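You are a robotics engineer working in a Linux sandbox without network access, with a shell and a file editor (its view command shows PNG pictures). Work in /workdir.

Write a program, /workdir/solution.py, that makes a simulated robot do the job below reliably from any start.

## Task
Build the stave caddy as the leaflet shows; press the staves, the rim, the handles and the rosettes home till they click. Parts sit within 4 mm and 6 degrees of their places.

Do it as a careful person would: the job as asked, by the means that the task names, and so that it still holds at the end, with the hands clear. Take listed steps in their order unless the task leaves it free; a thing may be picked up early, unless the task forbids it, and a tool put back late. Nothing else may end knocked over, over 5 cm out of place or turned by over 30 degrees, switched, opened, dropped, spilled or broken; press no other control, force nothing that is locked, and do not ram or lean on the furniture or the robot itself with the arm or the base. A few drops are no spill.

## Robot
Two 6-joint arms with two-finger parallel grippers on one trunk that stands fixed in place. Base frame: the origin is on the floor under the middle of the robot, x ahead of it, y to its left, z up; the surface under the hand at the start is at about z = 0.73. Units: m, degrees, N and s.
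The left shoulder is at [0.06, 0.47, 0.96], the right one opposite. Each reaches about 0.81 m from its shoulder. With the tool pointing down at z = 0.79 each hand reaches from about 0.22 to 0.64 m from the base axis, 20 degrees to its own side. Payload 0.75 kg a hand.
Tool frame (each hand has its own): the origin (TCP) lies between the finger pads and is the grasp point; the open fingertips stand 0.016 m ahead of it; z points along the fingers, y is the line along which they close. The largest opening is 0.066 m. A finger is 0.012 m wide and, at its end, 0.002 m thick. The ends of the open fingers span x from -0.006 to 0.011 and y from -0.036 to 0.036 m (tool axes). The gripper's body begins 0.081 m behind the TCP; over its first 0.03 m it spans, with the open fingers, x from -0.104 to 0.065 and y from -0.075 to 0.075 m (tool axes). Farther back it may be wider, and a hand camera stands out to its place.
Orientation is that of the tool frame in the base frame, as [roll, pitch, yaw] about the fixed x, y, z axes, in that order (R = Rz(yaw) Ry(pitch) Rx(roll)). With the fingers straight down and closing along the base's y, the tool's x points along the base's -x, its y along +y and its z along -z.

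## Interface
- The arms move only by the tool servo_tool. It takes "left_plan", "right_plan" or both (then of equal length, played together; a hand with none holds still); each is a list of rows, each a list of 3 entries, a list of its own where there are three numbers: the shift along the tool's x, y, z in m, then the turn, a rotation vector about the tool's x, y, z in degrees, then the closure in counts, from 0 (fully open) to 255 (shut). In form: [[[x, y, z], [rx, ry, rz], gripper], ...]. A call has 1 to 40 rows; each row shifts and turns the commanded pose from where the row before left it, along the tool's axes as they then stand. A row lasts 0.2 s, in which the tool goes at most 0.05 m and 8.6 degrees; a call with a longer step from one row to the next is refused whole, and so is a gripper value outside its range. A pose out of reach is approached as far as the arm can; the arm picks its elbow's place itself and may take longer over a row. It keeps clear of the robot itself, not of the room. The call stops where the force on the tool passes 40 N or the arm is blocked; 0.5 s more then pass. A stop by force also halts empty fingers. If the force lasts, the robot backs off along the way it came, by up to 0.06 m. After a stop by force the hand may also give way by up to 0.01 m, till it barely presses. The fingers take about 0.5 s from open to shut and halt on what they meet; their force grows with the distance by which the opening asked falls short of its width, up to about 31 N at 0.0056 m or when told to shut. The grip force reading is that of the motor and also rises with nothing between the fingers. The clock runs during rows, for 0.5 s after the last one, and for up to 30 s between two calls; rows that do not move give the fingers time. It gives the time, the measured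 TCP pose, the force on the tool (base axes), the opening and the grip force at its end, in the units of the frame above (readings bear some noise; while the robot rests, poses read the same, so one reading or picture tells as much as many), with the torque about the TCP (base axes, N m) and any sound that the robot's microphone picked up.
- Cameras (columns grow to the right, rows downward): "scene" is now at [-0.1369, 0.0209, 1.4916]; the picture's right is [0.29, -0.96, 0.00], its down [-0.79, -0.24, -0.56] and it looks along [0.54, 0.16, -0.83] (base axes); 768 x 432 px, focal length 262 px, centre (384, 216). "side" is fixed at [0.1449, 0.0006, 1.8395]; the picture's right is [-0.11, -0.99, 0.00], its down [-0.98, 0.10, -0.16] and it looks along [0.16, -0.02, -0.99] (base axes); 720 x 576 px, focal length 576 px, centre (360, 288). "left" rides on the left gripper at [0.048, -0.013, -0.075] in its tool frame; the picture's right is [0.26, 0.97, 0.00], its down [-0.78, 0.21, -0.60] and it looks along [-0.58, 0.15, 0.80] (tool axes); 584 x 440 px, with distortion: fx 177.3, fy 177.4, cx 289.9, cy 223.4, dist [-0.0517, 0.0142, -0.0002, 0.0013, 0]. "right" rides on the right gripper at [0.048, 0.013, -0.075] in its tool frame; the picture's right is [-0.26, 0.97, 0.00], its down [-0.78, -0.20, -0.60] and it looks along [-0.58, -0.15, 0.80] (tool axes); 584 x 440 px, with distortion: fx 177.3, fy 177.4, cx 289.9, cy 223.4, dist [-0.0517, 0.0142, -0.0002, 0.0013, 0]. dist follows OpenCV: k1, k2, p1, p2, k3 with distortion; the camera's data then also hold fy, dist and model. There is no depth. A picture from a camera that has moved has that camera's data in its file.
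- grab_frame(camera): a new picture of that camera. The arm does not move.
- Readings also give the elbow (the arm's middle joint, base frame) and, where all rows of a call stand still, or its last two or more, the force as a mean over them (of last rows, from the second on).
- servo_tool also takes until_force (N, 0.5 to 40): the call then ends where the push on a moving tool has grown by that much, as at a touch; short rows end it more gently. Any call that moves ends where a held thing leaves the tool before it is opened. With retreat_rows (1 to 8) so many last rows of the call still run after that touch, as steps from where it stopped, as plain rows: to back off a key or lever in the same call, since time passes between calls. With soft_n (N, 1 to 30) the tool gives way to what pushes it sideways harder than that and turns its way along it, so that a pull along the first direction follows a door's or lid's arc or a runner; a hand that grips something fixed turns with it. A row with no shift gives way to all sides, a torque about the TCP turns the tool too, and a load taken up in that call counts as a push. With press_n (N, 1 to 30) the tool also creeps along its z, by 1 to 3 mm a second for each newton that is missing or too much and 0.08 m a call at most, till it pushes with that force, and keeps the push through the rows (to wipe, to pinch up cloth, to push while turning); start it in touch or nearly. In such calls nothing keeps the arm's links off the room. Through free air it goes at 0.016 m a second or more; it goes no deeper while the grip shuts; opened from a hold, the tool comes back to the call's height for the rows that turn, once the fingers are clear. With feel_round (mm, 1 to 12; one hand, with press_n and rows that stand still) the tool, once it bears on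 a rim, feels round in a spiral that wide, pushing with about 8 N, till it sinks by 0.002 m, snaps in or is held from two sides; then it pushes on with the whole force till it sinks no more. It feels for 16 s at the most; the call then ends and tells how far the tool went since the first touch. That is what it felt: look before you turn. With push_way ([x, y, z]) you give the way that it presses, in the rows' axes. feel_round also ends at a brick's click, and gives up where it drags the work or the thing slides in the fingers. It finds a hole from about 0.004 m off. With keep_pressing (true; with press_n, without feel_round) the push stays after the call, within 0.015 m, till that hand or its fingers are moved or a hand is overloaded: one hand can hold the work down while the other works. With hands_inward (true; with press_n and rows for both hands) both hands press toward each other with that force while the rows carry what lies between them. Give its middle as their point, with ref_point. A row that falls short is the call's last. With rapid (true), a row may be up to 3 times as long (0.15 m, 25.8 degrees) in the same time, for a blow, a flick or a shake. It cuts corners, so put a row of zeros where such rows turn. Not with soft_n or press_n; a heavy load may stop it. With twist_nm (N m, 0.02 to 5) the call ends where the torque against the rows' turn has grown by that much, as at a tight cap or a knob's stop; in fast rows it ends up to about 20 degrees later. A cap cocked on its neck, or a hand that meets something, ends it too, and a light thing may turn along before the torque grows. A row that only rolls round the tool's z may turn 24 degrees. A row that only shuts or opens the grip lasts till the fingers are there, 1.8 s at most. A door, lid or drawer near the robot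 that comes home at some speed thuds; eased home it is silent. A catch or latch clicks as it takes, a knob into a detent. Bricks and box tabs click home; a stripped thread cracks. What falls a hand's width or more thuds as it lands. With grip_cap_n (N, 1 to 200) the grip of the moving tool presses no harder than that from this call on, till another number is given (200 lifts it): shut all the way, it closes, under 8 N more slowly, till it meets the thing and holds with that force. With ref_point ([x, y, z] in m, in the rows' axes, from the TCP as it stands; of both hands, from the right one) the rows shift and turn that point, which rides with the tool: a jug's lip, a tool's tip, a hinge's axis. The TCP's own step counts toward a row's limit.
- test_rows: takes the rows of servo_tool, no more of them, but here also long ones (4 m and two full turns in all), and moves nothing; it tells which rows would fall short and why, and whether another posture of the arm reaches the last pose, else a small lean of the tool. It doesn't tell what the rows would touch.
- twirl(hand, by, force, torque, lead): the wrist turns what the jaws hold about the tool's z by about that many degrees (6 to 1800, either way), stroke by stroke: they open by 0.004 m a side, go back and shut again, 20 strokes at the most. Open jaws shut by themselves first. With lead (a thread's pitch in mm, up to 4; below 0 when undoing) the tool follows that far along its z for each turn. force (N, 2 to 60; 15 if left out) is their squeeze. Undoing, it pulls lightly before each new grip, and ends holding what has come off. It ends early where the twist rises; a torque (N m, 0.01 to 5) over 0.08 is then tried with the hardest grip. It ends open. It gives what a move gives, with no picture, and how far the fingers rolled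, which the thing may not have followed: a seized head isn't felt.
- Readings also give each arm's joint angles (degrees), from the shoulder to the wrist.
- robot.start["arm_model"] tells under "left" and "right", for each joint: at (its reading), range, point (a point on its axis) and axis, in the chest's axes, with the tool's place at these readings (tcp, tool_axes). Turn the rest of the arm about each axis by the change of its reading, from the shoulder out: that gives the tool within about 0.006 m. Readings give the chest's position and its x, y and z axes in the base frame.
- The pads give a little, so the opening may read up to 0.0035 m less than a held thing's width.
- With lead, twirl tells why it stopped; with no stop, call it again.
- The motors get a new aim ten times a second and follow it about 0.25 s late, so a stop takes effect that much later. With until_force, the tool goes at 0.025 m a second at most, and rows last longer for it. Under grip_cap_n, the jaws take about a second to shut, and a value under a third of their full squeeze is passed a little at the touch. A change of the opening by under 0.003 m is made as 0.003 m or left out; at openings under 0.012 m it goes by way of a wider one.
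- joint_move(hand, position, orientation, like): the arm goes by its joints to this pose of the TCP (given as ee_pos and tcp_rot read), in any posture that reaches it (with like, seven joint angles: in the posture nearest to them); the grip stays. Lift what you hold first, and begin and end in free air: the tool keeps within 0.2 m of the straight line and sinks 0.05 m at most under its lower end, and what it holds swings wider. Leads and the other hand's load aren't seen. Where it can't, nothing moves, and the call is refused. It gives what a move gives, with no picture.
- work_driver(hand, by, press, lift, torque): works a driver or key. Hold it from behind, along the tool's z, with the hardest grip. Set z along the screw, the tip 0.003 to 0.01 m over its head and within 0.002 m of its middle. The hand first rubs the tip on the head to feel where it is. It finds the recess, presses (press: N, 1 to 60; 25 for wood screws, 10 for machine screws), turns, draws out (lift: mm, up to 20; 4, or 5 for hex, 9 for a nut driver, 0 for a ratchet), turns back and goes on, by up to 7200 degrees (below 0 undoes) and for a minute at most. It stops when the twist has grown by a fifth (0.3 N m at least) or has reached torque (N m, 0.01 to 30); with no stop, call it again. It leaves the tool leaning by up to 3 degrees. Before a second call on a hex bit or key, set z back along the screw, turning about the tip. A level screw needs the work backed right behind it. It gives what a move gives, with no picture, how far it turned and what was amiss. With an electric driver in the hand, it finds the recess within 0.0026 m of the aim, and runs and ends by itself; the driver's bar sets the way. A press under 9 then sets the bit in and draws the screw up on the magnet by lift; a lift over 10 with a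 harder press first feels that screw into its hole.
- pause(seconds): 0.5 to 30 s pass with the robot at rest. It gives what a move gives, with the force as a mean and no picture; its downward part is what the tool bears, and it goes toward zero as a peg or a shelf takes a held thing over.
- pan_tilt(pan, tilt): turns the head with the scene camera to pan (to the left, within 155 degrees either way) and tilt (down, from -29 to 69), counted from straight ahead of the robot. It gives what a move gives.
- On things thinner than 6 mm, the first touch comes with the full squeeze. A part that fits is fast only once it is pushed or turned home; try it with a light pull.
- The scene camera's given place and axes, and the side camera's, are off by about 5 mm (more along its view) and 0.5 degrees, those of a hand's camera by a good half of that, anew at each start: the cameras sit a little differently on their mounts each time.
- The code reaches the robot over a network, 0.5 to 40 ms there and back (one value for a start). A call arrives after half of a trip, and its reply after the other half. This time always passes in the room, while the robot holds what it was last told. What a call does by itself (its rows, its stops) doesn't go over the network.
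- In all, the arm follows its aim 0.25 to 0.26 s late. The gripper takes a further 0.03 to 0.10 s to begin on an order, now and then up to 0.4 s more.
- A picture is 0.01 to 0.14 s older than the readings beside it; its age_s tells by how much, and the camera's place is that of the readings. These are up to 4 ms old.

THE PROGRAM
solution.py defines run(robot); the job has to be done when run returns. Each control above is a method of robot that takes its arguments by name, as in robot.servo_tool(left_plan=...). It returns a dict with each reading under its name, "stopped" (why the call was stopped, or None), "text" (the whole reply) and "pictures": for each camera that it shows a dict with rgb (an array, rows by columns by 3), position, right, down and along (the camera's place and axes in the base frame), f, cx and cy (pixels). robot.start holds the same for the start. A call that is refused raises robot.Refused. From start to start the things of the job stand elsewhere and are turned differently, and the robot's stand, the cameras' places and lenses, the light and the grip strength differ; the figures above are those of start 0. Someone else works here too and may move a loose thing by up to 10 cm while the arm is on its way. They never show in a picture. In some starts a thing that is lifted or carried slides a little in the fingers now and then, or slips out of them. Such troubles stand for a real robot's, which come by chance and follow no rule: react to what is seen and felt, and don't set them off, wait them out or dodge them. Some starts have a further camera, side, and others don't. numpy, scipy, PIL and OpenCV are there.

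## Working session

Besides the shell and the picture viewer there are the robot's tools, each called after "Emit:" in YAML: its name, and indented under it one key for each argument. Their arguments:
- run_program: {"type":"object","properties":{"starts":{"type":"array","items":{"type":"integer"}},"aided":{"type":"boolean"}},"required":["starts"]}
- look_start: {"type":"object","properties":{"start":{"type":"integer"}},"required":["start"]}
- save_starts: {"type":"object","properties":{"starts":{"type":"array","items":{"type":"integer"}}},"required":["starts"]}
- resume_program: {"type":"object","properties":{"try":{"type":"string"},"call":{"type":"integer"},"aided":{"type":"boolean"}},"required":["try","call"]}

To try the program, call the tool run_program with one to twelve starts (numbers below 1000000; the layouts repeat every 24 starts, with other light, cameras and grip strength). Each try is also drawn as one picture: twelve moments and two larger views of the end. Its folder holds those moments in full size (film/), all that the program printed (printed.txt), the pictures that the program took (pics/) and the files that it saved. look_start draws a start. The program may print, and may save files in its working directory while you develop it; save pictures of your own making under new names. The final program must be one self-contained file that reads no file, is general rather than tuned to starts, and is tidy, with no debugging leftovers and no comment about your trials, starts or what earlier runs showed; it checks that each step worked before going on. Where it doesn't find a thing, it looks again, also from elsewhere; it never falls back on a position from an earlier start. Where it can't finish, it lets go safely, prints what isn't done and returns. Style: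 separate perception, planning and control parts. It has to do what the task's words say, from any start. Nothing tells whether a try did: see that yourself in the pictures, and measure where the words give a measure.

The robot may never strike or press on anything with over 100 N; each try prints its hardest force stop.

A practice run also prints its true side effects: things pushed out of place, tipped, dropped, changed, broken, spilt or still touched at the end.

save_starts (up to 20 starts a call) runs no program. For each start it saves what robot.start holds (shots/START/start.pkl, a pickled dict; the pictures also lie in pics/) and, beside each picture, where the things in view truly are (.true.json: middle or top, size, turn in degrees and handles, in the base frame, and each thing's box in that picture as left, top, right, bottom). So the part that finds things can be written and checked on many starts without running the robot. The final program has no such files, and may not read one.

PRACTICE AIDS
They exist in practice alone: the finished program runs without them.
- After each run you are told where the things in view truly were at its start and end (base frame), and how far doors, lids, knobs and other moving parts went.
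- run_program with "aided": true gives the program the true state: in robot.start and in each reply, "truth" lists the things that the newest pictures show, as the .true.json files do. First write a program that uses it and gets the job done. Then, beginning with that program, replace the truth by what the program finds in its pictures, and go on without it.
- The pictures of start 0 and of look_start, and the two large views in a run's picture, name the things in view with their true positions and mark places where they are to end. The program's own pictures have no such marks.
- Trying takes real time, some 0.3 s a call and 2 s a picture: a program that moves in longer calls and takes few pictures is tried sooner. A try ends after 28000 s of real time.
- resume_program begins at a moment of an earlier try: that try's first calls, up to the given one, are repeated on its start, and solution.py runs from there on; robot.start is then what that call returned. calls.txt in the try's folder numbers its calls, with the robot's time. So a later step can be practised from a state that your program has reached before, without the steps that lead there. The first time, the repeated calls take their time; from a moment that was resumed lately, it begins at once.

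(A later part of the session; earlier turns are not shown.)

```bash
cd /workdir/dev; wc -l src/*; cat build.sh; cat src/00_head* src/05_kit*
```

```text
   121 src/00_head.py
    55 src/05_kit.py
    80 src/10_robot.py
   190 src/20_view.py
   105 src/30_holes.py
    39 src/35_calib.py
   196 src/40_edges.py
    23 src/41_table.py
    83 src/42_staves.py
    47 src/43_pad.py
   138 src/44_bands.py
    51 src/46_rim.py
   122 src/47_handle.py
    36 src/48_caddy.py
   221 src/50_control.py
   228 src/60_plan.py
   262 src/70_job.py
   403 src/80_steps.py
   178 src/82_top.py
    16 src/90_run.py
  2594 total
#!/bin/bash
# usage: build.sh [extra files...]  -> dev/lib.py (library) and solution.py (library + extras)
cd /workdir/dev
cat src/*.py > lib.py
cat lib.py "$@" > ../solution.py
"""Builds the stave caddy: pad, ten staves, four bands, rim, two handles and two rosettes.

Sections: geometry, kit and robot data, perception, control, planning, the job.
Lengths are in metres, angles in degrees, poses are 4 x 4 matrices in the base frame.
"""
import contextlib
import copy
import functools
import itertools

import cv2
import numpy as np
from scipy import ndimage
from scipy.optimize import least_squares
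from scipy.spatial.transform import Rotation

MM = 0.001
UP = np.array([0.0, 0.0, 1.0])


def note(*words):
    pass


class Trouble(Exception):
    """A step has not worked out."""


# ======================================================================================
# Geometry
# ======================================================================================

def spin(axis, angle):
    """Rotation matrix about the x (0), y (1) or z (2) axis."""
    c, s = np.cos(np.radians(angle)), np.sin(np.radians(angle))
    i, j = (axis + 1) % 3, (axis + 2) % 3
    m = np.eye(3)
    m[i, i], m[i, j], m[j, i], m[j, j] = c, -s, s, c
    return m


def from_rotvec(vector):
    return cv2.Rodrigues(np.radians(np.asarray(vector, float)))[0]


def to_rotvec(matrix):
    return Rotation.from_matrix(matrix).as_rotvec(degrees=True)


def turn_onto(a, b):
    """The shortest rotation that takes one direction to another."""
    axis = np.cross(a, b)
    return from_rotvec(unit(axis) * np.degrees(np.arctan2(np.linalg.norm(axis), np.dot(a, b))))


def pose(position=(0, 0, 0), rotation=np.eye(3)):
    m = np.eye(4)
    m[:3, :3], m[:3, 3] = rotation, position
    return m


def flat_pose(x, y, z, yaw):
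    return pose((x, y, z), spin(2, yaw))


def inverse(m):
    return pose(-m[:3, :3].T @ m[:3, 3], m[:3, :3].T)


def apply(m, points):
    return np.asarray(points, float) @ m[:3, :3].T + m[:3, 3]


def shifted(m, shift):
    return pose(m[:3, 3] + shift, m[:3, :3])


def nudged(m, change):
    """The pose shifted (mm) along and turned about its own axes."""
    return m @ pose(np.asarray(change[:3]) * MM, from_rotvec(change[3:]))


def blend(a, b, share):
    turn = from_rotvec(share * to_rotvec(a[:3, :3].T @ b[:3, :3]))
    return pose(a[:3, 3] + share * (b[:3, 3] - a[:3, 3]), a[:3, :3] @ turn)


def gap(a, b):
    """Distance and angle between two poses."""
    return np.linalg.norm(a[:3, 3] - b[:3, 3]), np.linalg.norm(to_rotvec(a[:3, :3].T @ b[:3, :3]))


def unit(v):
    v = np.asarray(v, float)
    return v / np.maximum(np.linalg.norm(v, axis=-1, keepdims=True), 1e-12)


def bearing(v):
    return np.degrees(np.arctan2(v[1], v[0]))


def heading(angle):
    return spin(2, angle)[:, 0]


def yaw_of(m):
    return bearing(m[:3, 0])


def tilt_of(m):
    return np.degrees(np.arccos(np.clip(m[2, 2], -1, 1)))


def wrap(angle, period=360.0):
    return (angle + period / 2) % period - period / 2


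def hand_down(yaw, lean=0.0, lean_to=None):
    """Tool rotation with the camera facing along yaw and the fingers leaning towards lean_to."""
    across = heading((yaw if lean_to is None else lean_to) - 90)
    return from_rotvec(lean * across) @ spin(2, yaw) @ np.diag([-1.0, 1.0, -1.0])


# ======================================================================================
# The kit, as the leaflet shows it
# ======================================================================================

def rectangle(x, y, z=0.0):
    return np.array([(x, y, z), (-x, y, z), (-x, -y, z), (x, -y, z)], float) * MM


def cuboid(x, y, low, high, middle=(0, 0)):
    return np.vstack([rectangle(x, y, low), rectangle(x, y, high)]) + np.array([*middle, 0]) * MM


def frame(x, y, inner_x, inner_y, height):
    """The corners of a frame's four bars."""
    return [bar for side in (-1, 1) for bar in (cuboid(x, (y - inner_y) / 2, 0, height, (0, side * (y + inner_y) / 2)),
                                                cuboid((x - inner_x) / 2, y, 0, height, (side * (x + inner_x) / 2, 0)))]


TABLE, TRAY = 0.730, 0.738
BASE_HALF, BASE_TOP = (68 * MM, 52 * MM), 0.748
STAVE_HOLES = np.vstack([rectangle(36, 38), rectangle(54, 18), rectangle(0, 38)[::2]])
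HOLE_RADIUS, HOLE_DEPTH = 4.65 * MM, 12 * MM
PAD_HALF, PAD_THICKNESS, PAD_ROUNDING = (46 * MM, 29 * MM), 14 * MM, 2.5 * MM
PAD_BODY = cuboid(46, 29, 0, 13)
STAVE_LENGTH, STAVE_RADIUS, STAVE_END_RADIUS, STAVE_TAPER = 96 * MM, 4.5 * MM, 3 * MM, 3 * MM
STAVE_TOP = BASE_TOP - HOLE_DEPTH + STAVE_LENGTH
STAVE_BODY, STAVE_CORE = cuboid(7, 7, -2, 96), cuboid(4.7, 4.7, 12, 96)
BANDS = ["black", "cream", "pink", "brown"]
BAND_HALF, BAND_CORNER, BAND_WALL, BAND_HEIGHT = (64 * MM, 48 * MM), 12 * MM, 7 * MM, 18 * MM
BAND_BODY = frame(68, 52, 60, 44, 18)
HANDLE_HOLES = rectangle(54, 34)
ROSETTE_HOLES = rectangle(18, 38)[1::2]
RIM_HOLES = np.vstack([STAVE_HOLES, HANDLE_HOLES, ROSETTE_HOLES])
RIM_THICKNESS, RIM_WINDOW = 12 * MM, (44.5 * MM, 29.5 * MM)
RIM_BODY = [bar - RIM_THICKNESS * UP for bar in frame(68, 52, 44, 29, 12)]
HANDLE_CORNERS = np.array([(39.8, 0, 3.3), (30.8, 0, 39), (-30.8, 0, 39), (-39.8, 0, 3.3)]) * MM
HANDLE_RADIUS, HANDLE_PEG, HANDLE_TOP = 4.2 * MM, 9 * MM, 43 * MM
HANDLE_BODY = np.vstack([rectangle(46, 6, -2), rectangle(36, 6, 45)])
HANDLE_SEATS = [flat_pose(x * MM, 0, 0, 90) for x in (54, -54)]
# A rosette's heights are counted from the end of its pin.
ROSETTE_RADIUS, ROSETTE_PIN, ROSETTE_FACE = 15 * MM, 10 * MM, 18 * MM
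HEART_RADIUS, HEART_TOP = 7.1 * MM, 22 * MM
ROSETTE_BODY = cuboid(16, 16, 10, 23)
# Its petals, heart and collar as flattened balls: middle height, radius and half thickness.
ROSETTE_BALLS = np.array([(16, 14.5, 4), (19, 7, 3.2), (12.5, 7, 3)]) * MM
# How far it leans when it has tipped over onto its pin and its petals.
ROSETTE_TIPPED = 52

# The right tray's fixed racks, in the frame of the stave rack.
RACK_PLACES = np.array([(x, y, 0) for x in (-22.5, 22.5) for y in (100, 50, 0, -50, -100)]) * MM
HANDLE_RACK, ROSETTE_RACK = flat_pose(-0.103, 0.082, 0, 0), flat_pose(-0.114, -0.0675, 0, 0)
HANDLE_SLOTS = [HANDLE_RACK @ flat_pose(0, y * MM, 12 * MM, 0) for y in (28, -28)]
RACK_HEIGHT, RACK_HOLE_RADIUS, TRAY_MIDDLE = 14 * MM, 5.1 * MM, (-0.116, 0, 0)
```

```bash
cd /workdir/dev; cat src/80_steps*
```

```text
# ======================================================================================
# The job: its steps
# ======================================================================================

TCP = np.zeros(3)
TRIES = 10
TRIAL_SHIFTS = [(-0.4, 0), (-0.4, 0), (-1.9, 0), (1.1, 0), (-0.4, 1.5), (-0.4, -1.5)]


class Job(Scout):
    @property
    def clicks(self):
        return self.left.clicks + self.right.clicks

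    @property
    def clicked(self):
        """Whether a click has been heard since the present part was taken."""
        return self.clicks > self.earlier_clicks

    def persist(self, arm, take, put, sits):
        """Takes a part and puts it in its place, again and again until it sits there."""
        self.misses, self.earlier_clicks = 0, self.clicks
        for self.tries in range(TRIES):
            try:
                if not arm.holds:
                    take(arm)
                    self.earlier_clicks = self.clicks
                put(arm)
            except Trouble as trouble:
                note("TROUBLE", trouble)
                self.back_off(arm)
            if not arm.holds and sits(arm):
                return
        raise Trouble("it does not come to sit right")

    def back_off(self, arm):
        """Takes the hand straight up, with empty fingers a little apart."""
        arm.relax()
        if not arm.holds:
            arm.grip(min(arm.width + 8 * MM, OPEN))
        arm.rise(max(self.crossing(arm) - arm.target[2, 3], 0), stride=0.02)

    def push_home(self, arm, tool, point, depth, opening):
        """Pushes the load into its holes, from a pose at their mouths, and lets go once it has sunk by depth.

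        It is not pressed where the hand has landed wide; after each miss it is aimed a little differently.
        """
        mouth = apply(tool, point)
        ahead, aside = TRIAL_SHIFTS[self.misses % len(TRIAL_SHIFTS)]
        aim = shifted(tool, spin(2, bearing(mouth - arm.chain.shoulder)) @ (ahead, aside, 0) * MM)
        for _ in range(4):
            arm.settle(shifted(aim, 4.5 * MM * UP), point, within=MM, tries=3)
            before = arm.at(point) - apply(aim, point)
            arm.move(shifted(aim, -3 * MM * UP), stride=0.003, free=False)
            miss = arm.at(point) - apply(aim, point)
            note("land", before / MM, miss / MM)
            if miss[2] < -0.7 * MM or np.linalg.norm(miss[:2]) < 1.4 * MM:
                break
            arm.move(shifted(aim, 8 * MM * UP), stride=0.004, free=False)
        if not self.clicked:
            arm.press(aim, point, 16, mouth[2] - 0.018, mouth[2] - depth)
        note("try", ahead, aside, before / MM, miss / MM, (arm.at(point) - mouth) / MM, arm.force)
        if not self.clicked and arm.at(point)[2] > mouth[2] - depth:
            self.misses += 1
            arm.move(shifted(aim, 0.012 * UP), stride=0.004, free=False)
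            if not self.rimmed or self.spot_caddy(arm.past_load(arm.look())):
                raise Trouble("it has missed its hole")
            # The caddy has come along, so the pin is in its hole after all.
            note("STUCK")
            arm.move(shifted(aim, -2 * MM * UP), stride=0.003, free=False)
        arm.grip(opening)

    def tap_home(self, arm, point, place, blocks, give):
        """Sets the shut fingertips on a point, draws it over its place and presses; returns whether it bore them."""
        tool, tip = tapping_pose(arm.chain, point, blocks)
        arm.travel(shifted(tool, 6 * MM * UP), max(tool[2, 3] + 0.02, arm.target[2, 3]), 0)
        arm.settle(shifted(tool, 4 * MM * UP), tip, within=MM)
        arm.move(shifted(tool, -3 * MM * UP), stride=0.003, free=False)
        arm.bear(tool, tip, 5)
        if not self.clicked:
            arm.press(shifted(tool, place - point), tip, 31, point[2] - give)
        bore = arm.at(tip)[2] > point[2] - give
        arm.rise(0.025)
        return bore

    # The base

    def centre_base(self):
        """Hauls the base to where both arms reach it well."""
        spot, far = work_spot(*sight_room([view for _, view in self.table_views], self.places["base"]), self.places["base"])
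        note("spot", spot[:2, 3], far[:2, 3])
        arm = self.right
        for _ in range(8):
            self.seek_caddy(arm)
            base = self.places["base"]
            turn = wrap(yaw_of(spot) - yaw_of(base), 180)
            way, detour = (np.linalg.norm((end - base)[:2, 3]) for end in (spot, far))
            note("base", base[:2, 3], yaw_of(base))
            if way < 0.015 and abs(turn) < 18:
                break
            end, way = (far, detour) if abs(turn) > 20 + way / 0.0015 and way < detour else (spot, way)
            end = flat_pose(*end[:3, 3], yaw_of(base) + np.sign(turn) * min(abs(turn), 10 + way / 0.0015))
            other = self.left if arm is self.right else self.right
            if plan_haul(other.chain, base, end)[0] > plan_haul(arm.chain, base, end)[0] + 0.1:
                self.park(arm)
                arm = other
                continue
            try:
                self.haul(arm, base, end)
            except Trouble as trouble:
                note("TROUBLE", trouble)
            arm.relax()
            arm.rise(0.04)
            arm.closure = 0
        self.park(self.left)

    def haul(self, arm, start, end):
        merit, grip, width = plan_haul(arm.chain, start, end)
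        note("haul", arm.name, width, merit, tilt_of(grip))
        corner = lowest_corner(30)
        arm.travel(shifted(start @ grip, 6 * MM * UP), 0.85, width)
        arm.settle(shifted(start @ grip, 6 * MM * UP), corner, within=1.2 * MM)
        arm.move(shifted(start @ grip, -3 * MM * UP), stride=0.004, free=False)
        arm.bear(start @ grip, corner, 8)
        depth = arm.at(corner)[2]
        note("depth", (depth - BASE_TOP) / MM)
        if depth < BASE_TOP - 0.011:
            raise Trouble("the fingertips have missed the base")
        distance, angle = gap(start, end)
        count = int(max(distance / 0.018, angle / 8)) + 1
        for share in np.r_[np.arange(1, count + 1) / count, 1]:
            arm.bear(blend(start, end, share) @ grip, corner, 8)
            self.places["base"] = levelled(arm.tool @ inverse(grip), BASE_TOP)
            if arm.at(corner)[2] > depth + 3.5 * MM:
                raise Trouble("the fingertips have come out of the holes")

    # The pad

    def lay_pad(self):
        self.seek_caddy(self.right)
        self.persist(self.right, self.take_pad, self.put_pad, self.pad_sits)

    def take_pad(self, arm):
        pad = self.seek_pad()
        blocks = self.tray_blocks() + [Block(self.places["rim"], BASE_HALF, self.places["rim"][2, 3])]
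        easy, grip, pad, _ = best_transfer(arm.chain, pad_grips(), OPEN, (either_way(pad), blocks, 0.06),
                                           (either_way(self.places["base"]), [], 0.06))
        note("pad grip", pad[:3, 3] / MM, easy, 180 - tilt_of(grip), grip[:3, 3] / MM)
        if easy < 0:
            self.slide_pad(arm, pad, blocks)
            raise Trouble("the pad had no room for the hand")
        arm.travel(shifted(pad @ grip, 0.045 * UP), SAFE_HEIGHT, OPEN)
        pads = find_pads(arm.look(), pad[:2, 3], 0.08, pad[2, 3])
        if not pads or gap(turned_like(pads[0], pad), pad)[0] > 0.015:
            raise Trouble("the pad is no longer where it was")
        pad = turned_like(pads[0], pad)
        arm.move(shifted(pad @ grip, 0.018 * UP))
        arm.settle(shifted(pad @ grip, 0.018 * UP))
        arm.move(pad @ grip, stride=0.008)
        held = inverse(pad) @ arm.tool
        arm.grip(0.052)
        note("pad width", arm.width, (held - grip)[:3, 3] / MM)
        if not arm.holds:
            raise Trouble("the pad is not in the fingers")
        arm.load, arm.load_bodies = inverse(shifted(grip, (held - grip)[:3, 3] * [1, 0, 1])), [PAD_BODY]
        arm.taken_at = pad @ grip
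        arm.rise(0.02)

    def slide_pad(self, arm, pad, blocks):
        """Sets both fingertips on the pad and slides it to where it can be gripped."""
        end = roomier_place(arm.chain, pad, blocks)
        grip, corner = plan_slide(arm.chain, pad, end, blocks), lowest_corner(-30)
        note("slide", (end - pad)[:3, 3] / MM, wrap(yaw_of(end) - yaw_of(pad)), 180 - tilt_of(grip), yaw_of(pad @ grip))
        arm.travel(shifted(pad @ grip, 8 * MM * UP), self.floor, 0.036)
        arm.move(shifted(pad @ grip, -2 * MM * UP), stride=0.003, free=False)
        for share in np.linspace(0, 1, 6):
            arm.bear(blend(pad, end, share) @ grip, corner, 4)
        self.places["pad"] = end

    def put_pad(self, arm):
        base = self.places["base"]
        self.seek_caddy(arm)
        if gap(base, self.places["base"])[0] > 6 * MM:
            base = self.places["base"]
        tool = easiest(arm.chain, [place @ inverse(arm.load) for place in either_way(base)], arm.width)
        arm.travel(shifted(tool, 5 * MM * UP), BASE_TOP + 0.06)
        arm.settle(shifted(tool, 5 * MM * UP))
        arm.move(shifted(tool, -0.5 * MM * UP), stride=0.003, free=False)
        arm.grip(OPEN)
        arm.rise(0.03)

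    def pad_sits(self, arm):
        view, base = self.seek_caddy(arm), self.places["base"]
        for pad in find_pads(view, base[:2, 3], 0.15, BASE_TOP)[:1]:
            self.places["pad"] = pad
            distance, angle = gap(turned_like(pad, base), base)
            note("pad on base", distance / MM, angle)
            return max(distance / MM, angle) < 2 + 0.25 * self.tries
        return False

    # The staves

    def set_staves(self):
        arm = self.right
        while not self.standing.all():
            holes = apply(self.places["base"], STAVE_HOLES)
            self.hole = np.where(self.standing, 0, np.linalg.norm(holes - arm.chain.shoulder, axis=1)).argmax()
            self.persist(arm, self.take_stave, self.put_stave, self.stave_sits)
            checkpoint(self, "stave")

    def stave_top(self):
        return apply(self.places["base"], STAVE_HOLES[self.hole] + (STAVE_TOP - BASE_TOP) * UP)

    def take_stave(self, arm):
        if not self.racked.any():
            raise Trouble("no stave is left")
        slot = np.flatnonzero(self.racked)[0]
        foot = apply(self.places["rack"], RACK_PLACES[slot])
        blocks = self.tray_blocks(without=slot)
        easy, (pick, _) = stave_grip(arm.chain, [(foot + STAVE_LENGTH * UP, 0.026, blocks, 0.11),
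                                                 (self.stave_top(), 0.02, self.stave_blocks(), 0.11)])
        note("stave", slot, "hole", self.hole, easy, 180 - tilt_of(pick))
        arm.travel(shifted(pick, 0.035 * UP), self.floor, 0.04)
        rack, backing, each = fit_rack(arm.look(), self.places["rack"], self.racked)
        seen = apply(rack, RACK_PLACES[slot])
        note("racked", (seen - foot) / MM, backing, each[slot])
        if backing < 0.35:
            self.seek_rack()
            raise Trouble("the stave rack is no longer where it was")
        self.places["rack"], self.racked[slot] = rack, False
        self.close_on(arm, pose(seen), shifted(pick, -foot), 0.026, 0.012, [STAVE_BODY])
        arm.rise(0.025)

    def put_stave(self, arm):
        rotation = holding_pose(arm.chain, self.stave_top(), arm.load, self.stave_blocks())[:3, :3]

        def upright(foot):
            return grip_at(foot, turn_onto(rotation @ arm.load[:3, 2], UP) @ rotation, arm.load[:3, 3])

        arm.travel(upright(apply(self.places["base"], (0, 0, 0.1))), self.crossing(arm))
        view = arm.look()
        self.confirm_caddy(arm, arm.past_load(view))
        arm.travel(upright(apply(self.places["base"], (0, 0, 0.028))), arm.target[2, 3])
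        close = arm.look()
        stave, backing = sight_held_stave([view, close], arm.tool, arm.tool @ arm.load)
        note("held", apply(inverse(arm.tool), stave[:3, 3]) / MM - arm.load[:3, 3] / MM, tilt_of(stave), backing)
        if backing < 0.35:
            raise Trouble("the stave is not to be seen in the fingers")
        arm.load = inverse(arm.tool) @ stave
        self.confirm_caddy(arm, arm.past_load(close))
        hole, foot = apply(self.places["base"], STAVE_HOLES[self.hole]), arm.load[:3, 3]
        arm.move(upright(hole + 0.028 * UP), upright(hole + 0.004 * UP))
        self.push_home(arm, upright(hole), foot, 5.5 * MM, 0.02)
        arm.rise(0.035)

    def stave_sits(self, arm):
        """Whether a stave stands in the hole; one that has not clicked yet is pressed home."""
        firm = 0
        for _ in range(TRIES):
            if self.clicked or firm == 2:
                self.standing[self.hole] = True
                return True
            arm.closure = 0
            view = self.seek_caddy(arm)
            if self.marks[self.hole] > 0.85:
                return False
            _, top, backing = sight_loose_stave(view, self.stave_top() - (STAVE_LENGTH - MM) * UP)
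            note("in hole?", (top - self.stave_top()) / MM, backing, self.marks[self.hole])
            firm += self.tap_home(arm, top, self.stave_top(), self.stave_blocks(), 6 * MM)
            note("tapped", self.clicked, firm)
        raise Trouble("a stave cannot be pressed home")

    # The bands

    def slip_on_bands(self):
        self.park(self.right)
        while self.layers < len(BANDS):
            self.colour = BANDS[self.layers]
            self.persist(self.left, self.take_band, self.put_band, self.band_sits)
            self.layers += 1
            checkpoint(self, "band")
        self.park(self.left)

    def band_places(self, depth):
        """The poses of a band whose underside is so far below the staves' tops."""
        return either_way(levelled(self.places["base"], STAVE_TOP - depth))

    def take_band(self, arm):
        """A grip would squash a band. So the fingers leave its wall some play, and roll until it hangs in them."""
        band = self.seek_band(self.colour)
        easy, grip, band, _ = best_transfer(arm.chain, band_grips(), 0.022, (either_way(band), self.band_blocks(), 0.1),
                                            (self.band_places(0.012), self.stave_blocks(), 0.05))
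        note("band grip", band[:3, 3] / MM, tilt_of(band), easy, 180 - tilt_of(grip), grip[:3, 3] / MM)
        arm.travel(shifted(band @ grip, 0.07 * UP), SAFE_HEIGHT, 0.04)
        seen, backing = fit_band([arm.look().shrunk(2)], band)
        note("band again", (seen - band)[:3, 3] / MM, backing)
        if backing < 0.4:
            raise Trouble("the band is no longer where it was")
        self.reach_for(arm, shifted(seen, 4 * MM * UP), grip, 0.022, 0.018)
        arm.move(seen @ grip, stride=0.003, free=False)
        arm.taken_at, miss = seen @ grip, apply(inverse(seen @ grip), arm.at(TCP))
        note("band reached", miss / MM)
        grip = grip @ pose(miss * [1, 0, 1])
        arm.grip(BAND_WALL + MM)
        note("band play", arm.width)
        if arm.holds or arm.width < BAND_WALL:
            arm.grip(0.022)
            raise Trouble("the fingers have pinched the band")
        droop = np.degrees(np.arctan((arm.width - BAND_WALL) / (16 * MM)))
        arm.move(seen @ about_wall(droop + 5) @ grip, stride=0.003, free=False)
        arm.hooking, arm.load, arm.load_bodies = arm.closure, inverse(about_wall(droop) @ grip), BAND_BODY
        self.lift_clear(arm)

    def reach_for(self, arm, part, grip, width, depth):
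        """Comes down on a part by this depth, with the fingers so far apart; returns the grip that it has got to."""
        tool = arm.taken_at = part @ grip
        arm.closure = closure_for(width)
        arm.move(shifted(tool, depth * UP), stride=0.02)
        arm.settle(shifted(tool, depth * UP), within=1.2 * MM, tries=3)
        arm.move(tool, stride=0.008)
        note("reached", apply(inverse(tool), arm.at(TCP)) / MM)
        return grip @ pose(apply(inverse(tool), arm.at(TCP)) * [1, 0, 1])

    def close_on(self, arm, part, grip, width, depth, bodies):
        arm.load, arm.load_bodies = inverse(self.reach_for(arm, part, grip, width, depth)), bodies
        arm.grip(0)
        note("closed", arm.width)
        if not arm.holds:
            raise Trouble("it is not in the fingers")

    def put_back(self, arm):
        """Sets the load down where it was taken."""
        above = shifted(arm.taken_at, (max(PLATFORM_EDGE + 0.1 - arm.taken_at[0, 3], 0), 0, 0.04))
        arm.travel(above, self.crossing(arm))
        arm.move(shifted(arm.taken_at, 0.02 * UP), shifted(arm.taken_at, MM * UP), stride=0.008, free=False)
        arm.grip(min(arm.width + 0.016, OPEN))
        arm.rise(0.04)

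    def lift_clear(self, arm):
        """Lifts the load off the tray and, where the robot's platform stands out over it, draws it forward."""
        arm.rise(0.03)
        nearest = apply(arm.tool @ arm.load, np.vstack(arm.load_bodies))[:, 0].min()
        if nearest < PLATFORM_EDGE + 0.015:
            arm.move(shifted(arm.target, (PLATFORM_EDGE + 0.02 - nearest, 0, 0)), stride=0.015)

    def hover(self, arm, places, blocks=()):
        """Holds the load at the easiest of these poses and takes a picture."""
        tool = easiest(arm.chain, [place @ inverse(arm.load) for place in places], arm.width, blocks, 0.02)
        arm.travel(tool, max(tool[2, 3], self.crossing(arm)))
        return arm.look()

    def confirm_caddy(self, arm, view):
        if not self.spot_caddy(view):
            self.seek_caddy(arm)
            raise Trouble("the base is no longer where it was")

    def put_band(self, arm):
        """Hooks the band's far corner over the staves, draws it back until the near one clears them, and lowers it."""
        views, tools, taken = [], [], arm.load
        near = np.sign(inverse(taken)[:3, 3]) * [1, 1, 0]

        def sight(view):
            views.append(view)
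            tools.append(arm.tool)
            arm.load, contrast = sight_held_band(views, tools, taken)
            if contrast < 0.45:
                arm.grip(0)
                if arm.holds:
                    self.put_back(arm)
                raise Trouble("the band is not to be seen in the fingers")
            self.confirm_caddy(arm, arm.past_load(view))

        def held_at(drawn, up, tilt):
            band = turned_like(self.band_places(0)[0], arm.tool @ arm.load)
            turn = from_rotvec(tilt * np.cross(near, UP) * [1, 0.6, 0])
            return band @ pose((drawn * near + up * UP) * MM, turn) @ inverse(arm.load)

        sight(self.hover(arm, self.band_places(-0.035)))
        arm.move(held_at(-3, 18, 8))
        sight(arm.look())
        arm.settle(held_at(-3, 13, 8), arm.load[:3, 3], within=0.8 * MM)
        checkpoint(self, "low")
        for stage in [held_at(-3, 0, 8)], [held_at(1.5, -1, 8)], [held_at(1, -6, 4), held_at(0, -13, 1)]:
            arm.move(*stage, stride=0.003, free=False)
            note("stage", apply(inverse(held_at(0, 0, 0) @ arm.load), apply(arm.tool, arm.load[:3, 3])) / MM * (near + UP))
            checkpoint(self, "low")
        arm.grip(0.03)
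        arm.rise(0.05)

    def band_sits(self, arm):
        """Whether the band lies level round the staves and covers the one before it."""
        arm.closure = 0
        for _ in range(2):
            view, base = self.seek_caddy(arm), self.places["base"]
            view = view.behind([apply(base, STAVE_CORE + hole - HOLE_DEPTH * UP) for hole in STAVE_HOLES])
            shares = [colour_shares(view, levelled(base, BASE_TOP + layer * BAND_HEIGHT), BANDS[layer]).min()
                      for layer in range(self.layers + 1)]
            note("band on", shares)
            if shares[-1] > 0.45 and max(shares[-2:-1], default=0) < 0.7:
                return True
        return False
```

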